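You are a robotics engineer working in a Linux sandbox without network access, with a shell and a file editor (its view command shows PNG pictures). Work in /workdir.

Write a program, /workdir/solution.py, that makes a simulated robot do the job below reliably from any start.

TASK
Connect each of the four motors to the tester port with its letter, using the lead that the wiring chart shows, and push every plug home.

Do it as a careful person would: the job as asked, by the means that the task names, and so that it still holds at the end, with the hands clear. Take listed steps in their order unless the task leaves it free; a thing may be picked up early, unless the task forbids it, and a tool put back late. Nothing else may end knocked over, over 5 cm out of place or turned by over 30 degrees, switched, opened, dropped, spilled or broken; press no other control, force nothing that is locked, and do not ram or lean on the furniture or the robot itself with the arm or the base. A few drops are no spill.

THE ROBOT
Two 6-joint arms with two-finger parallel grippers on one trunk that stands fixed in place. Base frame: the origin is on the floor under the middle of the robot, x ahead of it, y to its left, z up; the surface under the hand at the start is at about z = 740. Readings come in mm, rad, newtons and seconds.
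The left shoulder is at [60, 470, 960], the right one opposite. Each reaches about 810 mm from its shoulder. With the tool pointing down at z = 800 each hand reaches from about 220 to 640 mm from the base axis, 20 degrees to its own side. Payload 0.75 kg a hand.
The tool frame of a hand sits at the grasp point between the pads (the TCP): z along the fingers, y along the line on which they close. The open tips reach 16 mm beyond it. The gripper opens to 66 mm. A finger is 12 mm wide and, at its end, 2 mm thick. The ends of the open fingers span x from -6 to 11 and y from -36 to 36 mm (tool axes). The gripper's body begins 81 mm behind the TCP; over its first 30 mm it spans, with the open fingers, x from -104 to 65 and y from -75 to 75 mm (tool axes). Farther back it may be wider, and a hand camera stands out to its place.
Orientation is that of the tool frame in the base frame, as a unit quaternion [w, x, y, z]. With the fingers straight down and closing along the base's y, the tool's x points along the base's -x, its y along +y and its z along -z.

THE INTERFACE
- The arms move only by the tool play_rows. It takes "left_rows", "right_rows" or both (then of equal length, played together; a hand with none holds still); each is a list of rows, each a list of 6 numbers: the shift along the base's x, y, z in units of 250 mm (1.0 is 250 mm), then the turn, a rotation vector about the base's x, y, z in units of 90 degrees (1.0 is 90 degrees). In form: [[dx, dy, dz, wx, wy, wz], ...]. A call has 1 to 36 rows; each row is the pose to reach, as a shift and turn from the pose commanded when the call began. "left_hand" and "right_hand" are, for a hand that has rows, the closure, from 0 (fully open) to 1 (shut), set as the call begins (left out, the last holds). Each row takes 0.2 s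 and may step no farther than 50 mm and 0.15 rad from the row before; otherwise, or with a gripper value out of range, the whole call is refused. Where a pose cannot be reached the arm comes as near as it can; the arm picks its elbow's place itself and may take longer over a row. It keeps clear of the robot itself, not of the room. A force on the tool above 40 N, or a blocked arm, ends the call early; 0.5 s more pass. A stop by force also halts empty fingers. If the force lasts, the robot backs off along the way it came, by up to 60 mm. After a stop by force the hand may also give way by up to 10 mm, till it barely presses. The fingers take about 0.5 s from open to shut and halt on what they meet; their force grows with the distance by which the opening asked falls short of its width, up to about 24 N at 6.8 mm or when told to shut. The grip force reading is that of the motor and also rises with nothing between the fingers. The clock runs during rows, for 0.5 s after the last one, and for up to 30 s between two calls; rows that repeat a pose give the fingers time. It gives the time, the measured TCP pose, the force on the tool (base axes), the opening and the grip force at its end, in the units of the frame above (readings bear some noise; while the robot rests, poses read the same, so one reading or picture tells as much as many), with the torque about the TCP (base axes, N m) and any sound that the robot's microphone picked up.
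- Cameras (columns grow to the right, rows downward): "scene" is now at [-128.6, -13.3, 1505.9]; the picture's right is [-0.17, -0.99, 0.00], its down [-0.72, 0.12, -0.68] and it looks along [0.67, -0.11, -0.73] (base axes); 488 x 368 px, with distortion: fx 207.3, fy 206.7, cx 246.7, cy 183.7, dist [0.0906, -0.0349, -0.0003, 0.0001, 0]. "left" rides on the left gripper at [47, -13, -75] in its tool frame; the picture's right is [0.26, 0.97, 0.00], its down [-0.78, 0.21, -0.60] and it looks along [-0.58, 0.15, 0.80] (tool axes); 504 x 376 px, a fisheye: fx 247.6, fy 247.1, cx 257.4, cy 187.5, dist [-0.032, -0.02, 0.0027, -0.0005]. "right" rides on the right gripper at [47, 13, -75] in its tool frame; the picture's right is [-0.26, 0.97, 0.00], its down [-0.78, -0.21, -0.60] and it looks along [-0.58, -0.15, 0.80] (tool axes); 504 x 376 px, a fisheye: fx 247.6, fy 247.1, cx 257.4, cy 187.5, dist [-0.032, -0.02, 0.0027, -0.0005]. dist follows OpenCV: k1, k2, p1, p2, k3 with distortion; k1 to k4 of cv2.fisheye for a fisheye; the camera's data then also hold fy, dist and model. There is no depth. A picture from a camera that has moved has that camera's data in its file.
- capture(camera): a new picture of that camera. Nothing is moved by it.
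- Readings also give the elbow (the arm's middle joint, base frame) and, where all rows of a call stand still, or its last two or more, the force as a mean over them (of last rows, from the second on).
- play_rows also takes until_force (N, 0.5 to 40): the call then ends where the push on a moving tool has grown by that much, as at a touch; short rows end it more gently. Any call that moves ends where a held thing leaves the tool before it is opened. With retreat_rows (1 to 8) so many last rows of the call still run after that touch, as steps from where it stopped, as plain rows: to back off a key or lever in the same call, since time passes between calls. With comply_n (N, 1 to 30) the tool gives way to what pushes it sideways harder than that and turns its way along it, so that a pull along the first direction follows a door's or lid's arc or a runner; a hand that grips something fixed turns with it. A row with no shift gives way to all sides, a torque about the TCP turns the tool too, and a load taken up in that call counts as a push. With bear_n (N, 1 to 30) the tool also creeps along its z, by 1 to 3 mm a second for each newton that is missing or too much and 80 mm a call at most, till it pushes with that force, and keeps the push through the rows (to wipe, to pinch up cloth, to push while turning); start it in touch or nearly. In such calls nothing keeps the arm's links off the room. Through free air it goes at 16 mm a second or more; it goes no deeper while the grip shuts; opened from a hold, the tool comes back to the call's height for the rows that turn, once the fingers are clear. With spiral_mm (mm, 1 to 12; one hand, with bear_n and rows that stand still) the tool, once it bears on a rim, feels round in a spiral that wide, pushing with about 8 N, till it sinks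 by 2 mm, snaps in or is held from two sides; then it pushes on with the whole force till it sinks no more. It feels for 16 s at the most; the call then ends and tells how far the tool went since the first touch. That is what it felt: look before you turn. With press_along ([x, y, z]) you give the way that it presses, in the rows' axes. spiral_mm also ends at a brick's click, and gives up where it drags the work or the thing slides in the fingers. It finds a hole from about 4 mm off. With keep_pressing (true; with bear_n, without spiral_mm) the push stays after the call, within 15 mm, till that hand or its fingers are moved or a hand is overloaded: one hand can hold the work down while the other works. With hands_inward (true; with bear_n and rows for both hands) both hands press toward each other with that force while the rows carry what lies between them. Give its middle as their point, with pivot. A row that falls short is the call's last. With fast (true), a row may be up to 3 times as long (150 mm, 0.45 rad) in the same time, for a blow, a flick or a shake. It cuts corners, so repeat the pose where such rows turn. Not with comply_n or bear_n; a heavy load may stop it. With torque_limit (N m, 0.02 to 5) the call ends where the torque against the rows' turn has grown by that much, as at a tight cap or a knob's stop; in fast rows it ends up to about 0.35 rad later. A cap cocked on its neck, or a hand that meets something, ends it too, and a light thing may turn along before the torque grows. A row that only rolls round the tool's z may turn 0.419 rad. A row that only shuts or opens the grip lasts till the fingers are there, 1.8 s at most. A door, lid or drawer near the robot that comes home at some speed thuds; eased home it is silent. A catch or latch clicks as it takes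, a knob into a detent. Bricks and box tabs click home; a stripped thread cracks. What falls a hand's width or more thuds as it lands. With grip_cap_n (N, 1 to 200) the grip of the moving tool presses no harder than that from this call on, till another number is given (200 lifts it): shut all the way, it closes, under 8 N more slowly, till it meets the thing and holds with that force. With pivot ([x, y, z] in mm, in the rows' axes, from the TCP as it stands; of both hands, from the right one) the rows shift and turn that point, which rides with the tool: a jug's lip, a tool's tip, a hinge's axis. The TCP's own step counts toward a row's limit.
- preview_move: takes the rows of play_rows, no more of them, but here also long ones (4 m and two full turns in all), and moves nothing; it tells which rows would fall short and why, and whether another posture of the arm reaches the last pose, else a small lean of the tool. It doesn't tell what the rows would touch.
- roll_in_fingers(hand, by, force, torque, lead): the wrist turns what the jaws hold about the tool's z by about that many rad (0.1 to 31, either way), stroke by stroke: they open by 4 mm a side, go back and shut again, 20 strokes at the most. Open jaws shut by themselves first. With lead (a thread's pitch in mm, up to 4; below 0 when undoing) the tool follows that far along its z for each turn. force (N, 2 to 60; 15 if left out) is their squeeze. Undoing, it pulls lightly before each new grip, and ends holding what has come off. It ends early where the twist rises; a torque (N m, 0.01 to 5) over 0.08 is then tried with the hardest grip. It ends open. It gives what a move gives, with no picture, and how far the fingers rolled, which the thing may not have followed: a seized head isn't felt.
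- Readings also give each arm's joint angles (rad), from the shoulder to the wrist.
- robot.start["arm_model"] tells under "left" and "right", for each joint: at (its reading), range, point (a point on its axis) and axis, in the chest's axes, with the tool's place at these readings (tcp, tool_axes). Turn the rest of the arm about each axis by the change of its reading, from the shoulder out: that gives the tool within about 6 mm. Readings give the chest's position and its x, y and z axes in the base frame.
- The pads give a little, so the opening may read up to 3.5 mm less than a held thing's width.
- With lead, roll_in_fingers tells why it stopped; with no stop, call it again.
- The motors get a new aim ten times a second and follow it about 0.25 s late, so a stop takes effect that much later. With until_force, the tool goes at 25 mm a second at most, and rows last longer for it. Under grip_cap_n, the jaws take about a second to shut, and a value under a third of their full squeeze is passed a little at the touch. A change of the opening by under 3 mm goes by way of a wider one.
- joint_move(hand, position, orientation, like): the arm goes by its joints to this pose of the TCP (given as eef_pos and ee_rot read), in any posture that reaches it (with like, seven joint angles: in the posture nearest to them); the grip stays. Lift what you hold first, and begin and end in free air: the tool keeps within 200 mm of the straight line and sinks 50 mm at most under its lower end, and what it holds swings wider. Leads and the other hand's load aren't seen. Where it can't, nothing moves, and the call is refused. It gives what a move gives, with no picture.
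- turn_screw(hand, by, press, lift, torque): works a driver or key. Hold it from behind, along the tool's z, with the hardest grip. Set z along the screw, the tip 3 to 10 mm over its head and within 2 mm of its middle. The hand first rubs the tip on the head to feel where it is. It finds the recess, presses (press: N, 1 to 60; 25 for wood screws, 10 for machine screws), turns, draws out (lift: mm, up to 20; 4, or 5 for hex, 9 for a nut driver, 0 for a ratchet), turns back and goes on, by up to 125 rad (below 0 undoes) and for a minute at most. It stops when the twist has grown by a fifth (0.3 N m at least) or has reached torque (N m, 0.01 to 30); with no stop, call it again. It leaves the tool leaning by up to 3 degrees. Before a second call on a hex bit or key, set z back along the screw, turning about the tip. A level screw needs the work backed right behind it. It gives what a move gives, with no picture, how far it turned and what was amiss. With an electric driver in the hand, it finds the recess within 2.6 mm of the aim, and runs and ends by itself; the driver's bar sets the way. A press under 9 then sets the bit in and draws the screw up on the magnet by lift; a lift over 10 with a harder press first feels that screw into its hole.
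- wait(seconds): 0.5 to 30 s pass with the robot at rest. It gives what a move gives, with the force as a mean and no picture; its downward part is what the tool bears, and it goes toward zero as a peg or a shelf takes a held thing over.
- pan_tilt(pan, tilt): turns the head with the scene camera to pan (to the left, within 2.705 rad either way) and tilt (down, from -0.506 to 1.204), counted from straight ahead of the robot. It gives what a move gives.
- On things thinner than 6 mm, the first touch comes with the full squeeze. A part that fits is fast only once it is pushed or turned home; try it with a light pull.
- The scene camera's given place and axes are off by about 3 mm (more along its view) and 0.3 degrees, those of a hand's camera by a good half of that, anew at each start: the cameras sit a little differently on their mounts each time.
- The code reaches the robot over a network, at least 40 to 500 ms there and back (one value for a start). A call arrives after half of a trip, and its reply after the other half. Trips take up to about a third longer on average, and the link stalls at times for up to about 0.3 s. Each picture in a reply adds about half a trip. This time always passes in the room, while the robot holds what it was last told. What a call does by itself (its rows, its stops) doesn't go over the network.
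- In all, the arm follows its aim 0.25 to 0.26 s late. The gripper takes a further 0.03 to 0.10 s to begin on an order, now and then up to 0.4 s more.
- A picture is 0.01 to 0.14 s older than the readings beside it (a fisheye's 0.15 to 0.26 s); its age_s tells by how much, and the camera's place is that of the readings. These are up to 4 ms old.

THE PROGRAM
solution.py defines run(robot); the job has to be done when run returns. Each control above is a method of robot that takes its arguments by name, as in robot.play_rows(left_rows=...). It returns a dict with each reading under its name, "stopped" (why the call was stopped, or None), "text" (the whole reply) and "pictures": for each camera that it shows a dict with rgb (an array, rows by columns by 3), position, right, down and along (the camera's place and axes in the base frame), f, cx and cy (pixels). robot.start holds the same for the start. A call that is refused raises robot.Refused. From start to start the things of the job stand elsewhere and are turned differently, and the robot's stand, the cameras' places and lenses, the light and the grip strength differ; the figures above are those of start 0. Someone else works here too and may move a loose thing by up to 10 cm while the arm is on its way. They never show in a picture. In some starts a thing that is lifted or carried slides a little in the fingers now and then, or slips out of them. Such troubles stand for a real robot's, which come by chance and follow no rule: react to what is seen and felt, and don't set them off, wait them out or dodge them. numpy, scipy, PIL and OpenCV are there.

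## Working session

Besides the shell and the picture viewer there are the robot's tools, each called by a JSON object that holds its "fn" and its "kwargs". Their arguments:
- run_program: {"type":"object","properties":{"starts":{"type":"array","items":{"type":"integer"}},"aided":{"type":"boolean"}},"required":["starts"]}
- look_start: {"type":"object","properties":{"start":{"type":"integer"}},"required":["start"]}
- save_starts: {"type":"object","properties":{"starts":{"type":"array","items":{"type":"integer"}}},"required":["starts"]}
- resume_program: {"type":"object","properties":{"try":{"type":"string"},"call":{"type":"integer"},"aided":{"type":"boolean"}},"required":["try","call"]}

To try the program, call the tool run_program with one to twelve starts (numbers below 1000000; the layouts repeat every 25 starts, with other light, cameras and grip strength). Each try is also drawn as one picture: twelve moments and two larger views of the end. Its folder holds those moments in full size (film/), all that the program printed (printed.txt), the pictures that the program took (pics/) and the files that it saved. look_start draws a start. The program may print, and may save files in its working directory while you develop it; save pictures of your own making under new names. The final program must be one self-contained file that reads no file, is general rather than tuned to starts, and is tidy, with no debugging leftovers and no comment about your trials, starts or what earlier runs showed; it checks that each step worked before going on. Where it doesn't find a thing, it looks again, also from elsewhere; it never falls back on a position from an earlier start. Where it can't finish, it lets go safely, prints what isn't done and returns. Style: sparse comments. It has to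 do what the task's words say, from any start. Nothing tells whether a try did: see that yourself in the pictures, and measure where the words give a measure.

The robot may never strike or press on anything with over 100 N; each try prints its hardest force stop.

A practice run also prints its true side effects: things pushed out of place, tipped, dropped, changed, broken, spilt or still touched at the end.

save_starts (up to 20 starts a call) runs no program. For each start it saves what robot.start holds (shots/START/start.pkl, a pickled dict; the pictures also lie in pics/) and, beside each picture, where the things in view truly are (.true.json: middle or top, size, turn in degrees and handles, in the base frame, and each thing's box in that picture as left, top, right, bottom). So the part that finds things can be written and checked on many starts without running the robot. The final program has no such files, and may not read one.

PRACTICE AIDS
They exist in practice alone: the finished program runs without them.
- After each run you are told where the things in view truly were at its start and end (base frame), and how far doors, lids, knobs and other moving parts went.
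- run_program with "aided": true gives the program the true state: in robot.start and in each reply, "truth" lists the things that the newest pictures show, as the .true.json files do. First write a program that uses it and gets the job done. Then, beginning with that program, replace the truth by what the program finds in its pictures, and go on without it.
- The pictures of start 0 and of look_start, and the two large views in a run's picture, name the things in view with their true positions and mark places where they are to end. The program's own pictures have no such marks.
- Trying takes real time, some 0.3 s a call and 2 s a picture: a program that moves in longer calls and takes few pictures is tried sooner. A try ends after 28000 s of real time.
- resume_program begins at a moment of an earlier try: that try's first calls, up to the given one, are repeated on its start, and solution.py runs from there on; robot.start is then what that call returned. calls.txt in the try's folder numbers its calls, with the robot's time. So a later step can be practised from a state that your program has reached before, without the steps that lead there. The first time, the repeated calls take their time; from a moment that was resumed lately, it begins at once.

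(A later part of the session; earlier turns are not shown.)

```bash
cd /workdir; cat runs/006*/printed.txt | head -24
```

```text
2 mv None [-1.6   2.4  -5.24] [ 0.47  0.23 -0.02] [ 1.4 -1.8  0.5]
3 fix 0 [ 1.73 -0.31  0.44] [ 0.01 -0.95  2.68]
4 mv None [-1.48  1.71 -0.85] [ 0.    0.3  -0.07] [ 1.3 -1.4  0.2]
5 fix 1 [-1.4   1.62 -0.82] [-0.03  0.31 -0.04]
[ 0.    0.    0.   -0.02  0.01  0.06  0.7  -2.41  0.29  0.15 -0.18 -0.12 -0.   -0.   -0.  ] [[ -1.59 -12.44 -21.73 -10.38   1.22  -5.71]
 [  3.4   13.42   0.88   5.55   9.09  10.01]]
6 mv None [-1.23  0.44  0.4 ] [-0.62  0.   -0.07] [-0.9  1.6  0.3]
7 mv None [0.5  0.45 0.25] [ 0.18 -0.14  0.07] [ 1.8 -2.2 -0.1]
8 fix 0 [-0.36 -1.    0.19] [-0.23  0.05 -0.07]
9 mv None [-0.36  1.65 -0.06] [ 0.17 -0.09  0.07] [-0.4  1.3 -0.2]
10 mv None [ 0.61 -1.84  0.7 ] [-0.16 -0.07 -0.4 ] [ 1.6 -1.2 -0.1]
11 mv None [-1.27  2.47 -2.76] [0.43 0.27 0.03] [ 0.  -0.6 -0.9]
12 mv None [ 0.93 -2.57  0.64] [-0.1  -0.44 -0.26] [ 2.  -3.7 -0.8]
13 mv None [-2.66  2.85 -3.25] [0.25 0.27 0.21] [-1.1  1.4 -0.1]
14 mv None [ 1.03 -0.13  0.53] [-0.15  0.02  0.33] [ 1.8 -0.9 -0.6]
15 mv None [-0.42 -0.3   1.58] [ 0.11 -0.07 -0.06] [ 0.5  0.  -0.1]
16 mv None [-0.52 -0.02 -1.41] [ 0.32 -0.07 -0.36] [ 0.1 -0.3 -1.5]
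17 mv None [-0.82  0.52 -0.83] [ 0.23  0.3  -0.02] [ 0.8  0.  -1.3]
18 fix 4 [ 0.07  0.28 -0.36] [0.01 0.04 0.02]
[[ -4.06 -13.39 -28.15   2.93   3.62  -9.32]
 [  1.14  16.48 -11.97  13.55  13.61  -2.58]]
19 mv None [ 2.22 -1.33  5.64] [-0.04 -0.44  0.01] [-0.1 -0.5 -0.8]
0 65.9
0.4 40.0
```

```bash
cd /workdir && ls -la . src dev runs v | head -150
```

```text
.:
total 80
drwxr-xr-x 10 agent agent  4096 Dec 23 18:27 .
drwxr-xr-x 22 root  root   4096 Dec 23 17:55 ..
drwxr-xr-x  2 agent agent  4096 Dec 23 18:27 __pycache__
drwxr-xr-x  2 agent agent  4096 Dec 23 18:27 dev
drwxr-xr-x  2 agent agent  4096 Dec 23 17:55 pics
drwxr-xr-x  7 agent agent  4096 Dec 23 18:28 runs
drwxr-xr-x 22 agent agent  4096 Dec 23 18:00 shots
-rw-r--r--  1 agent agent 33348 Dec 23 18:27 solution.py
drwxr-xr-x  2 agent agent  4096 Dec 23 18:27 src
drwxr-xr-x  3 agent agent  4096 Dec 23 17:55 start0
drwxr-xr-x  2 agent agent  4096 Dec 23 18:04 v

dev:
total 68
drwxr-xr-x  2 agent agent 4096 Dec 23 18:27 .
drwxr-xr-x 10 agent agent 4096 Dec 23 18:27 ..
-rw-r--r--  1 agent agent 3460 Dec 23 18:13 ba0.py
-rw-r--r--  1 agent agent 1585 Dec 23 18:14 ba1.py
-rw-r--r--  1 agent agent 2398 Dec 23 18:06 base.py
-rw-r--r--  1 agent agent 2930 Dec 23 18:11 cam.py
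-rw-r--r--  1 agent agent 1695 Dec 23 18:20 col.py
-rw-r--r--  1 agent agent  991 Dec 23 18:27 dbg.py
-rw-r--r--  1 agent agent 1273 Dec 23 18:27 e1.py
-rw-r--r--  1 agent agent 1946 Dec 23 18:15 kin.py
-rw-r--r--  1 agent agent 1028 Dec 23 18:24 lib.py
-rwxr-xr-x  1 agent agent  233 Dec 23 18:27 mk.sh
-rw-r--r--  1 agent agent  939 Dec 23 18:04 mont.py
-rw-r--r--  1 agent agent 1349 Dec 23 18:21 off.py
-rw-r--r--  1 agent agent 6236 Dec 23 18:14 rig.py
-rw-r--r--  1 agent agent  638 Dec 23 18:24 t1.py

runs:
total 28
drwxr-xr-x  7 agent agent 4096 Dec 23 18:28 .
drwxr-xr-x 10 agent agent 4096 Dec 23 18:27 ..
drwxr-xr-x  3 agent agent 4096 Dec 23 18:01 002_start1
drwxr-xr-x  4 agent agent 4096 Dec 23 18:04 003_start0
drwxr-xr-x  4 agent agent 4096 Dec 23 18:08 004_start0
drwxr-xr-x  4 agent agent 4096 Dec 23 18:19 005_start0
drwxr-xr-x  4 agent agent 4096 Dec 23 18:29 006_start0

src:
total 44
drwxr-xr-x  2 agent agent 4096 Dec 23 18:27 .
drwxr-xr-x 10 agent agent 4096 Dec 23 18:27 ..
-rw-r--r--  1 agent agent 2443 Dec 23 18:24 a_geom.py
-rw-r--r--  1 agent agent 5490 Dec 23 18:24 b_view.py
-rw-r--r--  1 agent agent 7132 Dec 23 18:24 c_rig.py
-rw-r--r--  1 agent agent 8029 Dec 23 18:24 d_plug.py
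-rw-r--r--  1 agent agent 7990 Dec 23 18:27 e_arm.py

v:
total 32268
drwxr-xr-x  2 agent agent    4096 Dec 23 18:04 .
drwxr-xr-x 10 agent agent    4096 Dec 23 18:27 ..
-rw-r--r--  1 agent agent 4252403 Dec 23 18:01 all0a.png
-rw-r--r--  1 agent agent 4150761 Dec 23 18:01 all0b.png
-rw-r--r--  1 agent agent 4318013 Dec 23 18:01 all1a.png
-rw-r--r--  1 agent agent 4306549 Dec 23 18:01 all1b.png
-rw-r--r--  1 agent agent 2594041 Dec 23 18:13 m.png
-rw-r--r--  1 agent agent 3196701 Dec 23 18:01 s0.png
-rw-r--r--  1 agent agent 3584965 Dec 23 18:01 s1.png
-rw-r--r--  1 agent agent 3220678 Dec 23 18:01 s2.png
-rw-r--r--  1 agent agent 3383532 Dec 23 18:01 s3.png
```

```bash
cd /workdir && cat src/a_geom.py src/b_view.py src/c_rig.py
```

```text
"""Connects each motor to the tester port with its letter, by the lead that the chart shows."""
import cv2
import numpy as np
from scipy.optimize import least_squares
from scipy.spatial.transform import Rotation

X, Y, Z = np.eye(3)
DEG = np.pi / 180
TABLE = 740.0


def unit(v):
    return np.asarray(v, float) / (np.linalg.norm(v) + 1e-12)


def norm(v):
    return float(np.linalg.norm(v))


def skew(v):
    return np.array([[0, -v[2], v[1]], [v[2], 0, -v[0]], [-v[1], v[0], 0]])


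def rot(vector):
    return cv2.Rodrigues(np.asarray(vector, float))[0]


def rotvec(R):
    return Rotation.from_matrix(R).as_rotvec()


def squared_up(R):
    u, _, vt = np.linalg.svd(R)
    return u @ vt


def angle_about(axis, a, b):
    return np.arctan2(axis @ skew(a) @ b, a @ b - (a @ axis) * (b @ axis))


def corners(low, high):
    return np.array([[x, y, z] for x in (low[0], high[0]) for y in (low[1], high[1])
                     for z in (low[2], high[2])], float)


class Pose:
    def __init__(self, p, R=np.eye(3)):
        self.p, self.R = np.array(p, float), np.array(R, float)

    def __matmul__(self, other):
        return Pose(self.p + self.R @ other.p, self.R @ other.R)

    def __call__(self, points):
        return np.asarray(points, float) @ self.R.T + self.p

    def inv(self):
        return Pose(-self.p @ self.R, self.R.T)

    def shifted(self, d):
        return Pose(self.p + d, self.R)

    def nudged(self, twist):
        return Pose(self.p + twist[:3], rot(twist[3:]) @ self.R)

    def minus(self, other):
        return np.r_[self.p - other.p, rotvec(self.R @ other.R.T)]


def robust_fit(residuals, start, covariance, scale=2.0):
    """Fits parameters with a zero-mean prior to outlier-ridden rows of residuals."""
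    white = np.linalg.inv(np.linalg.cholesky(covariance))
    step = 1e-3 * np.sqrt(np.diag(covariance))
    x = np.array(start, float)
    for _ in range(6):
        r = residuals(x)
        size = np.linalg.norm(r, axis=1, keepdims=True)
        weight = 1 / np.sqrt(1 + (size / max(scale, 1.5 * np.median(size))) ** 2)
        J = np.array([((residuals(x + d) - r) * weight).ravel() for d in np.diag(step)]).T / step
        information = J.T @ J + white.T @ white
        change = np.linalg.solve(information, J.T @ (r * weight).ravel() + white.T @ white @ x)
        x -= change
        if change @ information @ change < 0.01:
            break
    return x, np.linalg.inv(information)


# Hue (degrees) and saturation of each lead, with the bench mat taken as grey.
COLOURS = {'red': (2, 0.58), 'yellow': (46, 0.6), 'green': (119, 0.36), 'blue': (221, 0.42)}
CHROMA = np.array([[1, -0.5, -0.5], [0, 0.866, -0.866]], np.float32)


class View:
    """A picture, its lens and the best estimate of the camera's pose."""
    ray_tables = {}

    def __init__(self, picture):
        self.rgb = np.asarray(picture['rgb'], np.float32)
        self.grey = self.rgb.mean(2)
        self.size = np.array(self.grey.shape[::-1])
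        self.f = np.array([picture['f'], picture.get('fy', picture['f'])])
        self.c = np.array([picture['cx'], picture['cy']])
        self.k = np.array(picture['dist'], float)
        self.fisheye = picture['model'] == 'fisheye'
        axes = np.array([picture['right'], picture['down'], picture['along']], float)
        self.read = self.pose = Pose(picture['position'], squared_up(axes.T))
        lens = (*self.f, *self.c, *self.k)
        if lens not in self.ray_tables:
            self.ray_tables[lens] = self.unproject(np.dstack(np.meshgrid(*map(np.arange, self.size))))
        self.rays = self.ray_tables[lens]
        self.open = self.rays[..., 2] > (0.56 if self.fisheye else 0)
        self.white = np.full(3, 170, np.float32)
        self.maps = {}

    def pixels(self, P):
        k = self.k
        if self.fisheye:
            r = np.maximum(np.hypot(P[..., 0], P[..., 1]), 1e-9)
            t = np.arctan2(r, P[..., 2])
            gain = t / r * np.polyval([*k[::-1], 1], np.minimum(t, 1.4) ** 2)
            return P[..., :2] * gain[..., None] * self.f + self.c
        m = P[..., :2] / np.maximum(P[..., 2:], 1e-6)
        r2 = np.minimum((m * m).sum(-1, keepdims=True), 2.5)
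        tangential = 2 * m * (m @ k[3:1:-1])[..., None] + r2 * k[3:1:-1]
        return (m * np.polyval([k[4], k[1], k[0], 1], r2) + tangential) * self.f + self.c

    def unproject(self, uv):
        m = (uv - self.c) / self.f
        for _ in range(20):
            t = np.linalg.norm(m, axis=-1, keepdims=True) + 1e-9
            t_ray = t if self.fisheye else np.arctan(t)
            ray = np.concatenate([m / t * np.sin(t_ray), np.cos(t_ray)], -1)
            m = m + 0.8 * (uv - self.pixels(ray)) / self.f
        return ray

    def project(self, points, pose=None):
        pose = pose or self.pose
        return self.pixels((np.asarray(points, float) - pose.p) @ pose.R)

    def on_level(self, uv, z):
        d = self.pose.R @ self.unproject(np.asarray(uv, float))
        return self.pose.p + d * (z - self.pose.p[2]) / min(d[2], -1e-3)

    def sample(self, image, uv):
        maps = np.asarray(uv, np.float32)
        flat = maps.reshape(-1, maps.shape[-2] if maps.ndim > 2 else 1, 2)
        out = cv2.remap(np.asarray(image, np.float32), flat, None, cv2.INTER_LINEAR)
        return out.reshape(maps.shape[:-1] + image.shape[2:])

    def sees(self, points):
        return self.sample(self.open, self.project(points)) > 0.99

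    def balance(self, points):
        """Takes the white balance from those points of the mat that are in view."""
        values = self.sample(self.rgb, self.project(points))[self.sees(points)]
        values = values[values.max(1) < 252]
        if len(values) > 60:
            light = values.sum(1)
            self.white = np.median(values[light >= np.percentile(light, 40)], 0)
            self.maps = {}
        return len(values) > 60

    def tint(self, colour):
        """Linear in the pixel values, so blur does not shift its edges."""
        hue = COLOURS[colour][0] * DEG
        return (self.rgb / self.white) @ (np.float32([np.cos(hue), np.sin(hue)]) @ CHROMA)

    def share(self, colour):
        """How much of each pixel has this colour, from 0 to 1."""
        if colour not in self.maps:
            n = cv2.GaussianBlur(self.rgb, (0, 0), 0.7) / self.white
            chroma = n @ CHROMA.T
            hue, saturation = COLOURS[colour]
            off = (np.arctan2(chroma[..., 1], chroma[..., 0]) / DEG - hue + 180) % 360 - 180
            strength = np.linalg.norm(chroma, axis=2) / (n.max(2) + 0.15) / saturation
            gate = np.exp(-(off / (13 if colour in ('red', 'yellow') else 28)) ** 4)
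            self.maps[colour] = (np.clip((strength - 0.15) / 0.7, 0, 1) * gate).astype(np.float32)
        return self.maps[colour]

    def hull_mask(self, points, grow=0):
        mask = np.zeros(self.grey.shape, np.uint8)
        outline = cv2.convexHull(np.int32(np.clip(self.project(points), -3000, 3000) * 8))
        cv2.fillConvexPoly(mask, outline, 1, shift=3)
        if grow:
            cv2.polylines(mask, [outline], True, 1, 2 * grow, shift=3)
        return mask > 0


def correlate(image, template, mask):
    """Normalised correlation of a masked template at every place in the image."""
    def slide(a, b):
        return cv2.matchTemplate(a, b.astype(np.float32), cv2.TM_CCORR)
    count = mask.sum()
    centred = (template - template[mask].mean()) * mask
    spread = np.maximum(slide(image * image, mask) - slide(image, mask) ** 2 / count, 0)
    return slide(image, centred) / np.sqrt((spread + 16 * count) * ((centred ** 2).sum() + 1e-6))


def cut(image, low, high):
    """The part of an image between two corners, black beyond its border."""
    shift = np.float32([[1, 0, -low[0]], [0, 1, -low[1]]])
    size = tuple(int(v) for v in np.subtract(high, low))
    return cv2.warpAffine(np.asarray(image, np.float32), shift, size, flags=cv2.INTER_NEAREST)


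# The test rig, measured from the middle of the row of ports at bench level.
PORT_Y, PORT_Z = (57.0, 19.0, -19.0, -57.0), 35.0
MOTOR_Y, SOCKET_X, SOCKET_Z = (210.2, 128.0, -128.0, -210.2), -27.3, 37.9
LABEL_X, FLAG_Z = -21.4, 90.0
LETTERS = 'XYZE'
GLYPHS = {
    'X': [(25, -50), (0, -10), (-25, -50), (-47, -50), (-13, 3), (-44, 50), (-22, 50), (0, 15),
          (22, 50), (44, 50), (14, 3), (47, -50)],
    'Y': [(10, -9), (10, -50), (-10, -50), (-10, -9), (-46, 50), (-24, 50), (0, 8), (24, 50), (46, 50)],
    'Z': [(40, -50), (-40, -50), (-40, -35), (14, 34), (-35, 34), (-35, 50), (37, 50), (37, 35),
          (-17, -34), (40, -34)],
    'E': [(-39, -50), (-39, 50), (40, 50), (40, 34), (-18, 34), (-18, 9), (36, 9), (36, -8),
          (-18, -8), (-18, -34), (43, -34), (43, -50)]}
TEXELS = 8


def rectangle(width, height):
    return np.array([(-width, -height), (width, -height), (width, height), (-width, height)]) / 2


def pattern(ground, *outlines):
    """A texture, 40 mm square, whose shade flips inside each of the nested outlines."""
    side = 40 * TEXELS + 1
    image = np.full((4 * side, 4 * side), 255 * ground, np.uint8)
    for i, outline in enumerate(outlines):
        cv2.fillPoly(image, [np.int32((outline + 20) * TEXELS * 4 + 2)], 255 * ((ground + i + 1) % 2))
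    return cv2.resize(image, (side, side), interpolation=cv2.INTER_AREA).astype(np.float32) / 255


def glyph(letter, width, height):
    return np.array(GLYPHS[letter]) * [width / 100, height / 100]


class Mark:
    """A flat light-and-dark pattern on the rig."""

    def __init__(self, kind, index, pose, size, texture):
        self.kind, self.index, self.pose, self.size, self.texture = kind, index, pose, size, texture

    def expect(self, view):
        """Where and how the mark should appear: box corners, picture and mask."""
        eye = self.pose.inv() @ view.pose
        if eye.p[2] < 0.2 * norm(eye.p) or -eye.p @ eye.R[:, 2] < 0.5 * norm(eye.p):
            return None
        uv = view.project(self.pose(np.c_[rectangle(*self.size), np.zeros(4)]))
        low = np.maximum(uv.min(0).astype(int) - 3, 0)
        high = np.minimum(uv.max(0).astype(int) + 5, view.size)
        if min(high - low) < 10:
            return None
        box = np.s_[low[1]:high[1], low[0]:high[0]]
        d = view.rays[box] @ eye.R.T
        slope = (d[..., :2] / np.maximum(-d[..., 2:], 1e-3)).astype(np.float32)
        place = (eye.p[:2] + slope * eye.p[2]).astype(np.float32)
        fine = (cv2.resize(place, None, fx=4, fy=4) + 20) * TEXELS
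        image = cv2.remap(self.texture, fine, None, cv2.INTER_LINEAR, borderMode=cv2.BORDER_REPLICATE)
        image = cv2.GaussianBlur(cv2.resize(image, place.shape[1::-1], interpolation=cv2.INTER_AREA), (0, 0), 1)
        mask = (np.abs(place) < np.array(self.size) / 2).all(2)
        if self.kind == 'foot label':
            mask &= place[..., 1] - 6 * slope[..., 1] < 12
        whole = mask.sum()
        mask &= view.open[box]
        if mask.sum() < max(40, 0.5 * whole) or image[mask].std() < 0.15:
            return None
        return low, high, image, mask

    def scores(self, view, reach):
        expected = self.expect(view)
        if expected is None:
            return None
        low, high, image, mask = expected
        return correlate(cut(view.grey, low - reach, high + reach), image, mask)

    def spot(self, view, reach, least):
        """The mark's middle in the picture and its uncertainty, or None."""
        s = self.scores(view, reach)
        if s is None:
            return None
        i, j = np.unravel_index(s.argmax(), s.shape)
        if s[i, j] < least or not (0 < i < 2 * reach and 0 < j < 2 * reach):
            return None
        n = s[i - 1:i + 2, j - 1:j + 2]
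        mixed = (n[0, 0] + n[2, 2] - n[0, 2] - n[2, 0]) / 4
        curve = np.array([[n[1] @ [1, -2, 1], mixed], [mixed, n[:, 1] @ [1, -2, 1]]])
        if np.linalg.eigvalsh(curve)[1] > -0.008:
            return None
        offset = np.linalg.solve(curve, [(n[1, 0] - n[1, 2]) / 2, (n[0, 1] - n[2, 1]) / 2])
        return view.project(self.pose.p) + [j - reach, i - reach] + offset, 0.15 + 4 * (1 - s[i, j])


class Rig:
    LEVEL = np.array([-Y, X, Z]).T
    UPRIGHT = np.array([-Y, Z, -X]).T

    def __init__(self, pose):
        self.pose = pose
        self.letters = {}
        hole = rectangle(13.8, 6.8)
        port, socket = pattern(0, rectangle(23, 17), hole), pattern(1, hole)
        self.marks = []
        for i in range(4):
            self.add('port', i, (0, PORT_Y[i], PORT_Z), self.LEVEL, (30, 24), port)
            self.add('socket', i, (SOCKET_X, MOTOR_Y[i], SOCKET_Z), self.UPRIGHT, (20.5, 14.5), socket)
        self.mat = pose([(x, y, 0) for x in range(-300, -45, 8) for y in range(-330, 290, 8)])

    def add(self, kind, index, place, axes, size, texture):
        self.marks.append(Mark(kind, index, self.pose @ Pose(place, axes), size, texture))

    def lettering(self, site, letter):
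        """The marks that this letter would make at a port or a motor."""
        kind, i = site
        if kind == 'port':
            specs = [('port letter', (-25.4, PORT_Y[i], PORT_Z), self.LEVEL, (28, 24), 0, (19.6, 20))]
        else:
            specs = [('head label', (LABEL_X, MOTOR_Y[i], 57), self.UPRIGHT, (18.5, 17), 1, (13.5, 14.2)),
                     ('foot label', (LABEL_X, MOTOR_Y[i], 16), self.UPRIGHT, (23, 18), 1, (14.5, 15.2))]
        return [Mark(name, i, self.pose @ Pose(place, axes), size, pattern(ground, glyph(letter, *type_size)))
                for name, place, axes, size, ground, type_size in specs]

    def name(self, site, letter):
        self.letters[site] = letter
        self.marks += self.lettering(site, letter)

    def mouth(self, site):
        """A socket's mouth, with the axes of a plug in it: along, across, and its top."""
        kind, i = site
        if kind == 'port':
            return self.pose @ Pose((0, PORT_Y[i], PORT_Z), np.array([-Z, -Y, -X]).T)
        return self.pose @ Pose((SOCKET_X, MOTOR_Y[i], SOCKET_Z))

    def search(self, view, reach, rolls):
        """Matches all marks together, for a camera whose pose is only roughly known."""
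        start, best = view.pose, (0, [])
        for roll in rolls:
            view.pose = start @ Pose((0, 0, 0), rot(Z * roll * DEG))
            maps = [(m, np.maximum(s, 0) ** 3) for m in self.marks if (s := m.scores(view, reach)) is not None]
            if not maps:
                continue
            total = cv2.GaussianBlur(sum(cv2.dilate(s, np.ones((5, 5))) for _, s in maps), (0, 0), 1)
            if total.max() > best[0]:
                low = np.array(cv2.minMaxLoc(total)[3]) - 4
                peaks = [(m, cv2.minMaxLoc(cut(s, low, low + 9))) for m, s in maps]
                best = total.max(), [(m, view.project(m.pose.p) + low + peak[3] - reach, 1.5)
                                     for m, peak in peaks if peak[1] > 0.65 ** 3]
        view.pose = start
        return best[1]

    def sightings(self, view, reach, least):
        return [(m, *seen) for m in self.marks if (seen := m.spot(view, reach, least))]
```

```bash
cd /workdir && cat src/d_plug.py src/e_arm.py dev/dbg.py dev/lib.py dev/mk.sh dev/mont.py
```

```text
# A plug's axes: x toward its nose, y across its width, z through its thickness.
BODY_LOW, BODY_HIGH, ROUNDING = np.array([-16.0, -8.5, -6.0]), np.array([7.0, 8.5, 6.0]), 1.0
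NOSE_LOW, NOSE_HIGH = np.array([7.0, -6.2, -2.8]), np.array([16.0, 6.2, 2.8])
BOOT_LOW, BOOT_HIGH = np.array([-23.5, -3.0, -3.0]), np.array([-16.0, 3.0, 3.0])
BODY = corners(BODY_LOW + 0.3, BODY_HIGH - 0.3)
NOSE, BOOT = corners(NOSE_LOW, NOSE_HIGH), corners(BOOT_LOW, BOOT_HIGH)
STUB = corners((-36, -1.6, -2.6), (-24, 1.6, 0.6))


def lying(place, heading, on_edge=False):
    R = rot(Z * heading) @ rot(X * np.pi / 2 * on_edge)
    return Pose((place[0], place[1], TABLE + (8.5 if on_edge else 6.0)), R)


def crosses(eye, points, low, high):
    """Whether the sight lines from the eye to the points pass through a box."""
    d = points - eye + 1e-9
    a, b = (low - eye) / d, (high - eye) / d
    enter, leave = np.minimum(a, b).max(-1), np.maximum(a, b).min(-1)
    return (enter < leave) & (enter < 1) & (leave > 0)


def sketch(view, pose, low, high):
    """Blurred silhouettes of a plug's body, lead, nose and boot in a box of the picture."""
    size = tuple(int(v) for v in high - low)
    labels = np.zeros((size[1] * 3, size[0] * 3), np.uint8)
    parts = sorted(enumerate((BODY, STUB, NOSE, BOOT), 1),
                   key=lambda part: -norm(pose(part[1].mean(0)) - view.pose.p))
    for label, points in parts:
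        uv = (view.project(pose(points)) - low) * 3 + 1
        cv2.fillConvexPoly(labels, cv2.convexHull(np.int32(np.clip(uv, -3000, 3000) * 8)), label, shift=3)
    layers = np.dstack([labels == i for i in (1, 2, 3, 4)]).astype(np.float32)
    return cv2.GaussianBlur(cv2.resize(layers, size, interpolation=cv2.INTER_AREA), (0, 0), 1.1)


def match_plug(view, colour, pose, slack):
    """Slides a plug of this pose by up to slack mm over the picture: best score and shift."""
    scale = view.f[0] / norm(pose.p - view.pose.p)
    uv = view.project(pose(np.vstack([NOSE, BODY, STUB])))
    rim, reach = int(2 + 4 * scale), int(1 + slack * scale)
    low, high = uv.min(0).astype(int) - rim - 1, uv.max(0).astype(int) + rim + 3
    if max(high - low) > 350:
        return 0.0, np.zeros(2)
    shrink = max(1, int(scale))
    layers = sketch(view, pose, low, high)
    solid = np.uint8(layers[..., [0, 2, 3]].sum(2) > 0.3)
    window = np.maximum(cv2.dilate(solid, np.ones((2 * rim + 1,) * 2)), layers[..., 1] > 0.1)
    shape = layers[..., 0] + 0.8 * layers[..., 1]
    seen, share, light = (cut(image, low - reach, high + reach) for image in
                          (view.open, view.share(colour), view.rgb.min(2) / view.white.min()))

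    def slide(image, kernel):
        return cv2.matchTemplate(image[::shrink, ::shrink], np.float32(kernel[::shrink, ::shrink]), cv2.TM_CCORR)
    share, area = share * seen, (shape[::shrink, ::shrink] ** 2).sum()
    expected = 0.8 * slide(seen, shape ** 2) + 0.2 * area
    score = 2 * slide(share, shape) / (expected + slide(share * share, window) + 1e-6)
    nose, boot = ((slide(np.minimum(light, 1.3) * seen, layers[..., i]) + 1.5) / (slide(seen, layers[..., i]) + 2)
                  for i in (2, 3))
    score *= 0.85 + 0.15 * np.clip(1.5 * (nose - boot), -1, 1)
    _, best, _, at = cv2.minMaxLoc(score)
    return best, np.array(at) * shrink - reach


def find_plugs(view, colour, low, high, edgewise=False):
    """Plugs of a colour that lie on the bench within a rectangle: (score, pose), best first."""
    pitch = 2.0
    xs, ys = (np.arange(a - 30, b + 30, pitch) for a, b in zip(low, high))
    grid = np.dstack([*np.meshgrid(xs, ys), np.full((len(ys), len(xs)), TABLE + 7)])
    top = view.sample(view.share(colour) * view.open, view.project(grid))
    blob = cv2.GaussianBlur(top, (0, 0), 5 / pitch) - cv2.GaussianBlur(top, (0, 0), 22 / pitch)
    blob *= (grid[..., :2] >= low).all(2) & (grid[..., :2] <= high).all(2)
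    peaks = np.argwhere((blob == cv2.dilate(blob, np.ones((11, 11)))) & (blob > 0.16))
    found = []
    for i, j in sorted(peaks, key=lambda at: -blob[tuple(at)])[:5]:
        def trial(place, heading, on_edge, slack):
            pose = lying(place, heading, on_edge) @ Pose(4.5 * X)
            score, shift = match_plug(view, colour, pose, slack)
            middle = pose(-4.5 * X)
            return score, view.on_level(view.project(middle) + shift, middle[2]), heading, on_edge
        best = max((trial(grid[i, j], h * DEG, False, 9) for h in range(0, 360, 15)), key=lambda t: t[0])
        score, place, heading, on_edge = max(
            (trial(best[1], best[2] + h * DEG, e, 4) for h in range(-12, 13, 4) for e in range(1 + edgewise)),
            key=lambda t: t[0])
        pose = lying(place, heading, on_edge) @ Pose(4.5 * X)
        found.append((score, pose))
    found.sort(key=lambda f: -f[0])
    return [f for n, f in enumerate(found) if all(norm(f[1].p - g[1].p) > 16 for g in found[:n])]


def outline(eye):
    """Points on the outline of a plug's body as seen from the eye, and their outward normals."""
    low, high = BODY_LOW + ROUNDING, BODY_HIGH - ROUNDING
    points, normals = [], []
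    for k in range(3):
        i, j = (k + 1) % 3, (k + 2) % 3
        for a, sa in ((low[i], -1), (high[i], 1)):
            for b, sb in ((low[j], -1), (high[j], 1)):
                if (sa * (eye[i] - a) > 0) != (sb * (eye[j] - b) > 0):
                    p = np.zeros((int(high[k] - low[k]) - 1, 3))
                    p[:, i], p[:, j], p[:, k] = a, b, np.linspace(low[k] + 1, high[k] - 1, len(p))
                    n = unit(np.cross(np.eye(3)[k], p[0] - eye))
                    n *= np.sign(n[i] * sa + n[j] * sb)
                    points.append(p + ROUNDING * n)
                    normals.append(np.tile(n, (len(p), 1)))
    points, normals = np.vstack(points), np.vstack(normals)
    hidden = (crosses(eye, points, NOSE_LOW - [-1, 1, 1], NOSE_HIGH + 1)
              | crosses(eye, points, BOOT_LOW - [15, 1, 1], BOOT_HIGH + [-1, 1, 1]))
    return points[~hidden], normals[~hidden]


def fit_plug(view, colour, prior, spread, start=None, reaches=(7, 4, 3)):
    """Fits a plug's outline; spread is the prior's uncertainty in the plug's axes (mm, degrees).

    Returns the pose and the length of outline, in mm, that agrees with it."""
    tint, share = view.tint(colour), view.share(colour)
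    covariance = np.diag(np.r_[spread[:3], np.multiply(spread[3:], DEG)] ** 2)
    x = (prior.inv() @ (start or prior)).minus(Pose((0, 0, 0)))

    def placed(x):
        return prior @ Pose(x[:3], rot(x[3:]))
    for reach in reaches:
        pose = placed(x)
        points, normals = outline(pose.inv()(view.pose.p))
        uv = view.project(pose(points))
        out = view.project(pose(points + 0.3 * normals)) - uv
        out /= np.linalg.norm(out, axis=1, keepdims=True)
        steps = np.arange(-reach - 2, reach + 2.1, 0.5)
        line = uv[:, None] + steps[:, None] * out[:, None]
        side = out[:, None, ::-1] * [1, -1]
        profile = sum(view.sample(tint, line + s * side) for s in (-1, 0, 1)) / 3
        drop = cv2.GaussianBlur(profile[:, :-4] - profile[:, 4:], (5, 1), 1.2)
        member = view.sample(share, line)
        leaves = cv2.dilate(member[:, :-4] - member[:, 4:], np.ones((1, 7))) > 0.2
        at = np.clip((drop * leaves).argmax(1), 1, drop.shape[1] - 2)
        row = np.arange(len(at))
        a, b, c = (drop[row, at + d] for d in (-1, 0, 1))
        good = (b > 0.03) & (b >= a) & (b >= c) & leaves[row, at]
        for d in (-3, 3):
            good &= view.sample(view.open, line[row, at + 2] + d * out) > 0.99
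        if good.sum() < 12:
            return pose, 0
        edge = uv + out * (steps[at + 2] + 0.25 * (a - c) / np.minimum(a - 2 * b + c, -1e-6))[:, None]
        points, edge, out = points[good], edge[good], out[good]

        def misses(x):
            return ((view.project(placed(x)(points)) - edge) * out).sum(1, keepdims=True) / 0.6
        x, _ = robust_fit(misses, x, covariance, 1.0)
    return placed(x), int((np.abs(misses(x)) < 1.5).sum())


class Chain:
    """The kinematics of one arm, with its six moving joints."""
    USED = [0, 1, 3, 4, 5, 6]

    def __init__(self, start, side):
        model = start['arm_model'][side]
        chest = Pose(start['chest position'], np.transpose(start['chest axes']))
        self.home = np.array(model['at'])[self.USED]
        self.limits = np.array(model['range'])[self.USED]
        self.points = chest(np.array(model['point'])[self.USED])
        self.axes = np.array([unit(chest.R @ a) for a in np.array(model['axis'])[self.USED]])
        self.tool = chest @ Pose(model['tcp'], squared_up(np.transpose(model['tool_axes'])))
        self.wrist = self.tool.inv()(self.points[4])

    def forward(self, q):
        pose = Pose((0, 0, 0))
        for axis, point, turn in zip(self.axes, self.points, q - self.home):
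            R = rot(axis * turn)
            pose = pose @ Pose(point - R @ point, R)
        return pose @ self.tool

    def inverse(self, pose):
        a, (shoulder, elbow, wrist) = self.axes, self.points[[1, 2, 4]]
        upper, fore, goal = elbow - shoulder, wrist - elbow, pose(self.wrist) - shoulder
        bend = (goal @ goal - upper @ upper - fore @ fore) / (2 * norm(upper) * norm(fore))
        now = angle_about(a[2], upper, fore)
        d0 = angle_about(a[0], wrist - shoulder, goal)
        d2 = np.sign(now) * np.arccos(np.clip(bend, -1, 1)) - now
        R0, R2 = rot(a[0] * d0), rot(a[2] * d2)
        d1 = angle_about(a[1], upper + R2 @ fore, R0.T @ goal)
        rest = (R0 @ rot(a[1] * d1) @ R2).T @ pose.R @ self.tool.R.T
        now = angle_about(a[4], a[3], a[5])
        d4 = np.sign(now) * np.arccos(np.clip(a[3] @ rest @ a[5], -1, 1)) - now
        R4 = rot(a[4] * d4)
        d3 = angle_about(a[3], R4 @ a[5], rest @ a[5])
        d5 = angle_about(a[5], a[4], (rot(a[3] * d3) @ R4).T @ rest @ a[4])
        return (self.home + [d0, d1, d2, d3, d4, d5] + np.pi) % (2 * np.pi) - np.pi

    def margin(self, q):
        """The least room left to a joint limit, a straight elbow or a straight wrist (rad)."""
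        room = np.minimum(q - self.limits[:, 0], self.limits[:, 1] - q).min()
        return min(room, q[2] - 0.35, q[4] - 0.15)


class Arm:
    # Unknowns that pictures of the rig reveal: joint offsets, base shift, camera shift and turn.
    DOUBT = np.r_[0.015, 0.02, 0.025, 0.05, 0.05, 0.05, [4.0] * 3, [1.0] * 3, [0.004] * 3]
    FRICTION = np.array([0.003, 0.014, 0.010, 0.007, 0.006, 0.007])

    def __init__(self, robot, side):
        self.robot, self.side = robot, side
        self.sign = 1 if side == 'left' else -1
        self.chain = Chain(robot.start, side)
        self.error, self.doubt = np.zeros(15), np.diag(self.DOUBT ** 2)
        self.lag = np.array([-self.FRICTION, self.FRICTION])
        self.note(robot.start)
        self.commanded, self.fixed_at = self.read, self.q
        self.mount = self.read.inv() @ View(robot.start['pictures'][side]).read

    def note(self, reply):
        w, x, y, z = reply[self.side + '_ee_rot']
        self.read = Pose(reply[self.side + '_eef_pos'], Rotation.from_quat([x, y, z, w]).as_matrix())
        self.q = self.chain.inverse(self.read)
        self.force = np.array(reply[self.side + '_contact_force'], float)
        self.opening = reply[self.side + '_opening']
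        self.reply = reply

    def tool_at(self, q, error=None):
        error = self.error if error is None else error
        return self.chain.forward(q + error[:6]).shifted(error[6:9])

    def camera_at(self, q, error=None):
        error = self.error if error is None else error
        return self.tool_at(q, error) @ self.mount.nudged(error[9:])

    @property
    def pose(self):
        return self.tool_at(self.q)

    def joints_for(self, pose):
        return self.chain.inverse(pose.shifted(-self.error[6:9])) - self.error[:6]

    def look(self):
        view = View(self.robot.capture(camera=self.side)['pictures'][self.side])
        self.read = view.read @ self.mount.inv()
        self.q = self.chain.inverse(self.read)
        view.pose = self.camera_at(self.q)
        return view

    def fix(self, view, rig, rough=False):
        """Corrects the arm's model, and with it the view's pose, by the rig's marks."""
        travel = np.abs(self.q - self.fixed_at)
        doubt = self.doubt + np.diag(np.r_[0.002 ** 2 + 0.008 ** 2 * np.minimum(travel, 1), np.zeros(9)])
        change, seen = np.zeros(15), []
        for reach, least in ((None, None), (4, 0.8), (2, 0.87)):
            if reach is None:
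                seen = rig.search(view, *((45, (-6, -3, 0, 3, 6)) if rough else (12, (0,))))
            else:
                seen = rig.sightings(view, reach, least)
            if len(seen) < (4 if rough else 2):
                view.pose = self.camera_at(self.q)
                return []
            points = np.array([mark.pose.p for mark, _, _ in seen])
            uv, sigma = np.array([s[1] for s in seen]), np.array([[s[2]] for s in seen])

            def misses(change):
                return (view.project(points, self.camera_at(self.q, self.error + change)) - uv) / sigma
            change, left = robust_fit(misses, change, doubt)
            view.pose = self.camera_at(self.q, self.error + change)
        self.error, self.doubt, self.fixed_at = self.error + change, left, self.q
        return [s[0] for s, miss in zip(seen, misses(change)) if norm(miss) < 4]

    def play(self, aims, closure=None, **options):
        """Plays rows that aim the joints at these angles; returns why it stopped, if it did."""
        poses = [self.chain.forward(q) for q in aims]
        scale = np.repeat([250, np.pi / 2], 3)
        options[self.side + '_rows'] = [(pose.minus(self.commanded) / scale).tolist() for pose in poses]
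        if closure is not None:
            options[self.side + '_hand'] = float(closure)
        self.note(self.robot.play_rows(**options))
        stopped = self.reply['stopped']
        self.commanded = self.read if stopped and 'measured' in stopped else poses[-1]
        return stopped

    def steps(self, path, pace):
        """Joint angles along a path of joint angles, spaced by what a row may take."""
        out = []
        for a, b in zip([self.q] + path, path):
            move = self.chain.forward(b).minus(self.chain.forward(a))
            count = int(max(norm(move[:3]) / pace, norm(move[3:]) / 0.11, np.abs(b - a).max() / 0.16)) + 1
            out += [a + (b - a) * (i + 1) / count for i in range(count)]
        return out

    def follow(self, path, pace=32, rest=True, **options):
        """Goes through joint angles, aiming each joint ahead by its friction."""
        aims, way, last = [], np.zeros(6), self.q
        for q in self.steps(path, pace):
            moving = np.abs(q - last) > 0.0007
            way, last = np.where(moving, np.sign(q - last), way), np.where(moving, q, last)
            aims.append(q + self.lag.mean(0) + way * np.ptp(self.lag, axis=0) / 2)
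        if rest:
            aims += [aims[-1], path[-1] + self.lag.mean(0)]
        for i in range(0, len(aims), 36):
            if stopped := self.play(aims[i:i + 36], **options):
                return stopped
        if rest:
            miss = np.clip(path[-1] - self.q, -0.015, 0.015)
            self.lag += 0.3 * miss * np.abs(way) + 0.4 * miss * np.array([way < 0, way > 0])
        return None

    def line(self, *goals):
        """Joint angles along straight lines of the tool."""
        path, start = [], self.pose
        for goal in goals:
            move = goal.minus(start)
            count = int(max(norm(move[:3]) / 30, norm(move[3:]) / 0.1)) + 1
            path += [self.joints_for(start.nudged(move * (i + 1) / count)) for i in range(count)]
            start = goal
        return path

    def move(self, *goals, **options):
        return self.follow(self.line(*goals), **options)

    def grip(self, closure, rows=3, **options):
        return self.play([self.q + self.lag.mean(0)] * rows, closure, **options)


import pickle, time
np.set_printoptions(suppress=True, linewidth=170, precision=2)
LOG = []
class Spy:
    def __init__(s, robot):
        s._r = robot; s.start = robot.start; s.Refused = robot.Refused; s.truth = robot.start.get('truth'); s.n = 0
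        LOG.append(('start', {}, robot.start))
    def __getattr__(s, name):
        def call(**kw):
            r = getattr(s._r, name)(**kw); s.n += 1
            if r.get('truth') is not None: s.truth = r['truth']
            LOG.append((name, kw, r))
            return r
        return call
def dump():
    pickle.dump(LOG, open('log.pkl', 'wb'))
def std_rig(dy):
    r = Rig(Pose((541.7, -11 + dy, 740)))
    for i in range(4): r.name(('port', i), 'XYZE'[i]); r.name(('motor', i), 'YXEZ'[i])
    return r
DOWN = np.diag([-1.0, 1, -1])
def T(p, yaw=0, pitch=0, roll=0):
    return Pose(p, rot(Z * yaw * DEG) @ rot(-Y * pitch * DEG) @ DOWN @ rot(Z * roll * DEG))
def run(robot):
    try:
        exp(Spy(robot))
    finally:
        dump()
import glob,pickle,json,time,sys
for _f in sorted(glob.glob('/workdir/src/[a-y]_*.py')): exec(compile(open(_f).read(),_f,'exec'))
np.set_printoptions(suppress=True,linewidth=170,precision=2)
def start(s): return pickle.load(open(f'/workdir/shots/{s}/start.pkl','rb'))
def truth(s):
    T={}
    for c in ['scene','left','right']:
        for t in json.load(open(f'/workdir/shots/{s}/pics/000_{c}.true.json'))['things']: T[(t['name'],tuple(t['centre']))]=t
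    return list(T.values())
def rig_dy(s):
    for t in truth(s):
        if t['name']=='fan bridge': return t['centre'][1]+470
    return {2:50,5:-50,15:0,12:-50,1:100}.get(s)
def std_rig(dy):
    r=Rig(Pose((541.7,-11+dy,740)))
    for i in range(4): r.name(('port',i),'XYZE'[i]); r.name(('motor',i),'YXEZ'[i])
    return r
def draw_plug(im,view,pose,k=1,col=(255,0,255),off=(0,0)):
    for B in (corners(BODY_LOW,BODY_HIGH),NOSE,BOOT):
        uv=((view.project(pose(B))-off+.5)*k-.5)
        cv2.polylines(im,[cv2.convexHull(np.int32(uv*8))],True,col,1,cv2.LINE_AA,3)
#!/bin/bash
# usage: mk.sh [exp file]
cd /workdir; cat src/[a-y]_*.py > solution.py
if [ -n "$1" ]; then cat dev/dbg.py $1 >> solution.py; else cat src/z_*.py >> solution.py; fi
python3 -m py_compile solution.py && wc -l solution.py
import sys, cv2, numpy as np
def mont(files, out, cols=3, sc=1.0, flip=True, labels=None):
    ims=[]
    for i,f in enumerate(files):
        im = cv2.imread(f) if isinstance(f,str) else np.ascontiguousarray(f[...,::-1])
        if flip and (not isinstance(f,str) or 'scene' not in f): im=np.ascontiguousarray(im[::-1,::-1])
        if ims or sc!=1:
            sz = (ims[0].shape[1],ims[0].shape[0]) if ims else (int(im.shape[1]*sc),int(im.shape[0]*sc))
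            im=cv2.resize(im,sz,interpolation=cv2.INTER_CUBIC)
        lab = labels[i] if labels else (f.split('/')[-1][:-4] if isinstance(f,str) else str(i))
        cv2.putText(im,lab,(4,16),0,0.5,(0,255,255),1)
        ims.append(im)
    while len(ims)%cols: ims.append(np.zeros_like(ims[0]))
    cv2.imwrite(out,np.vstack([np.hstack(ims[i:i+cols]) for i in range(0,len(ims),cols)]))
if __name__=='__main__':
    mont(sys.argv[4:],sys.argv[1],int(sys.argv[2]),float(sys.argv[3]))
```

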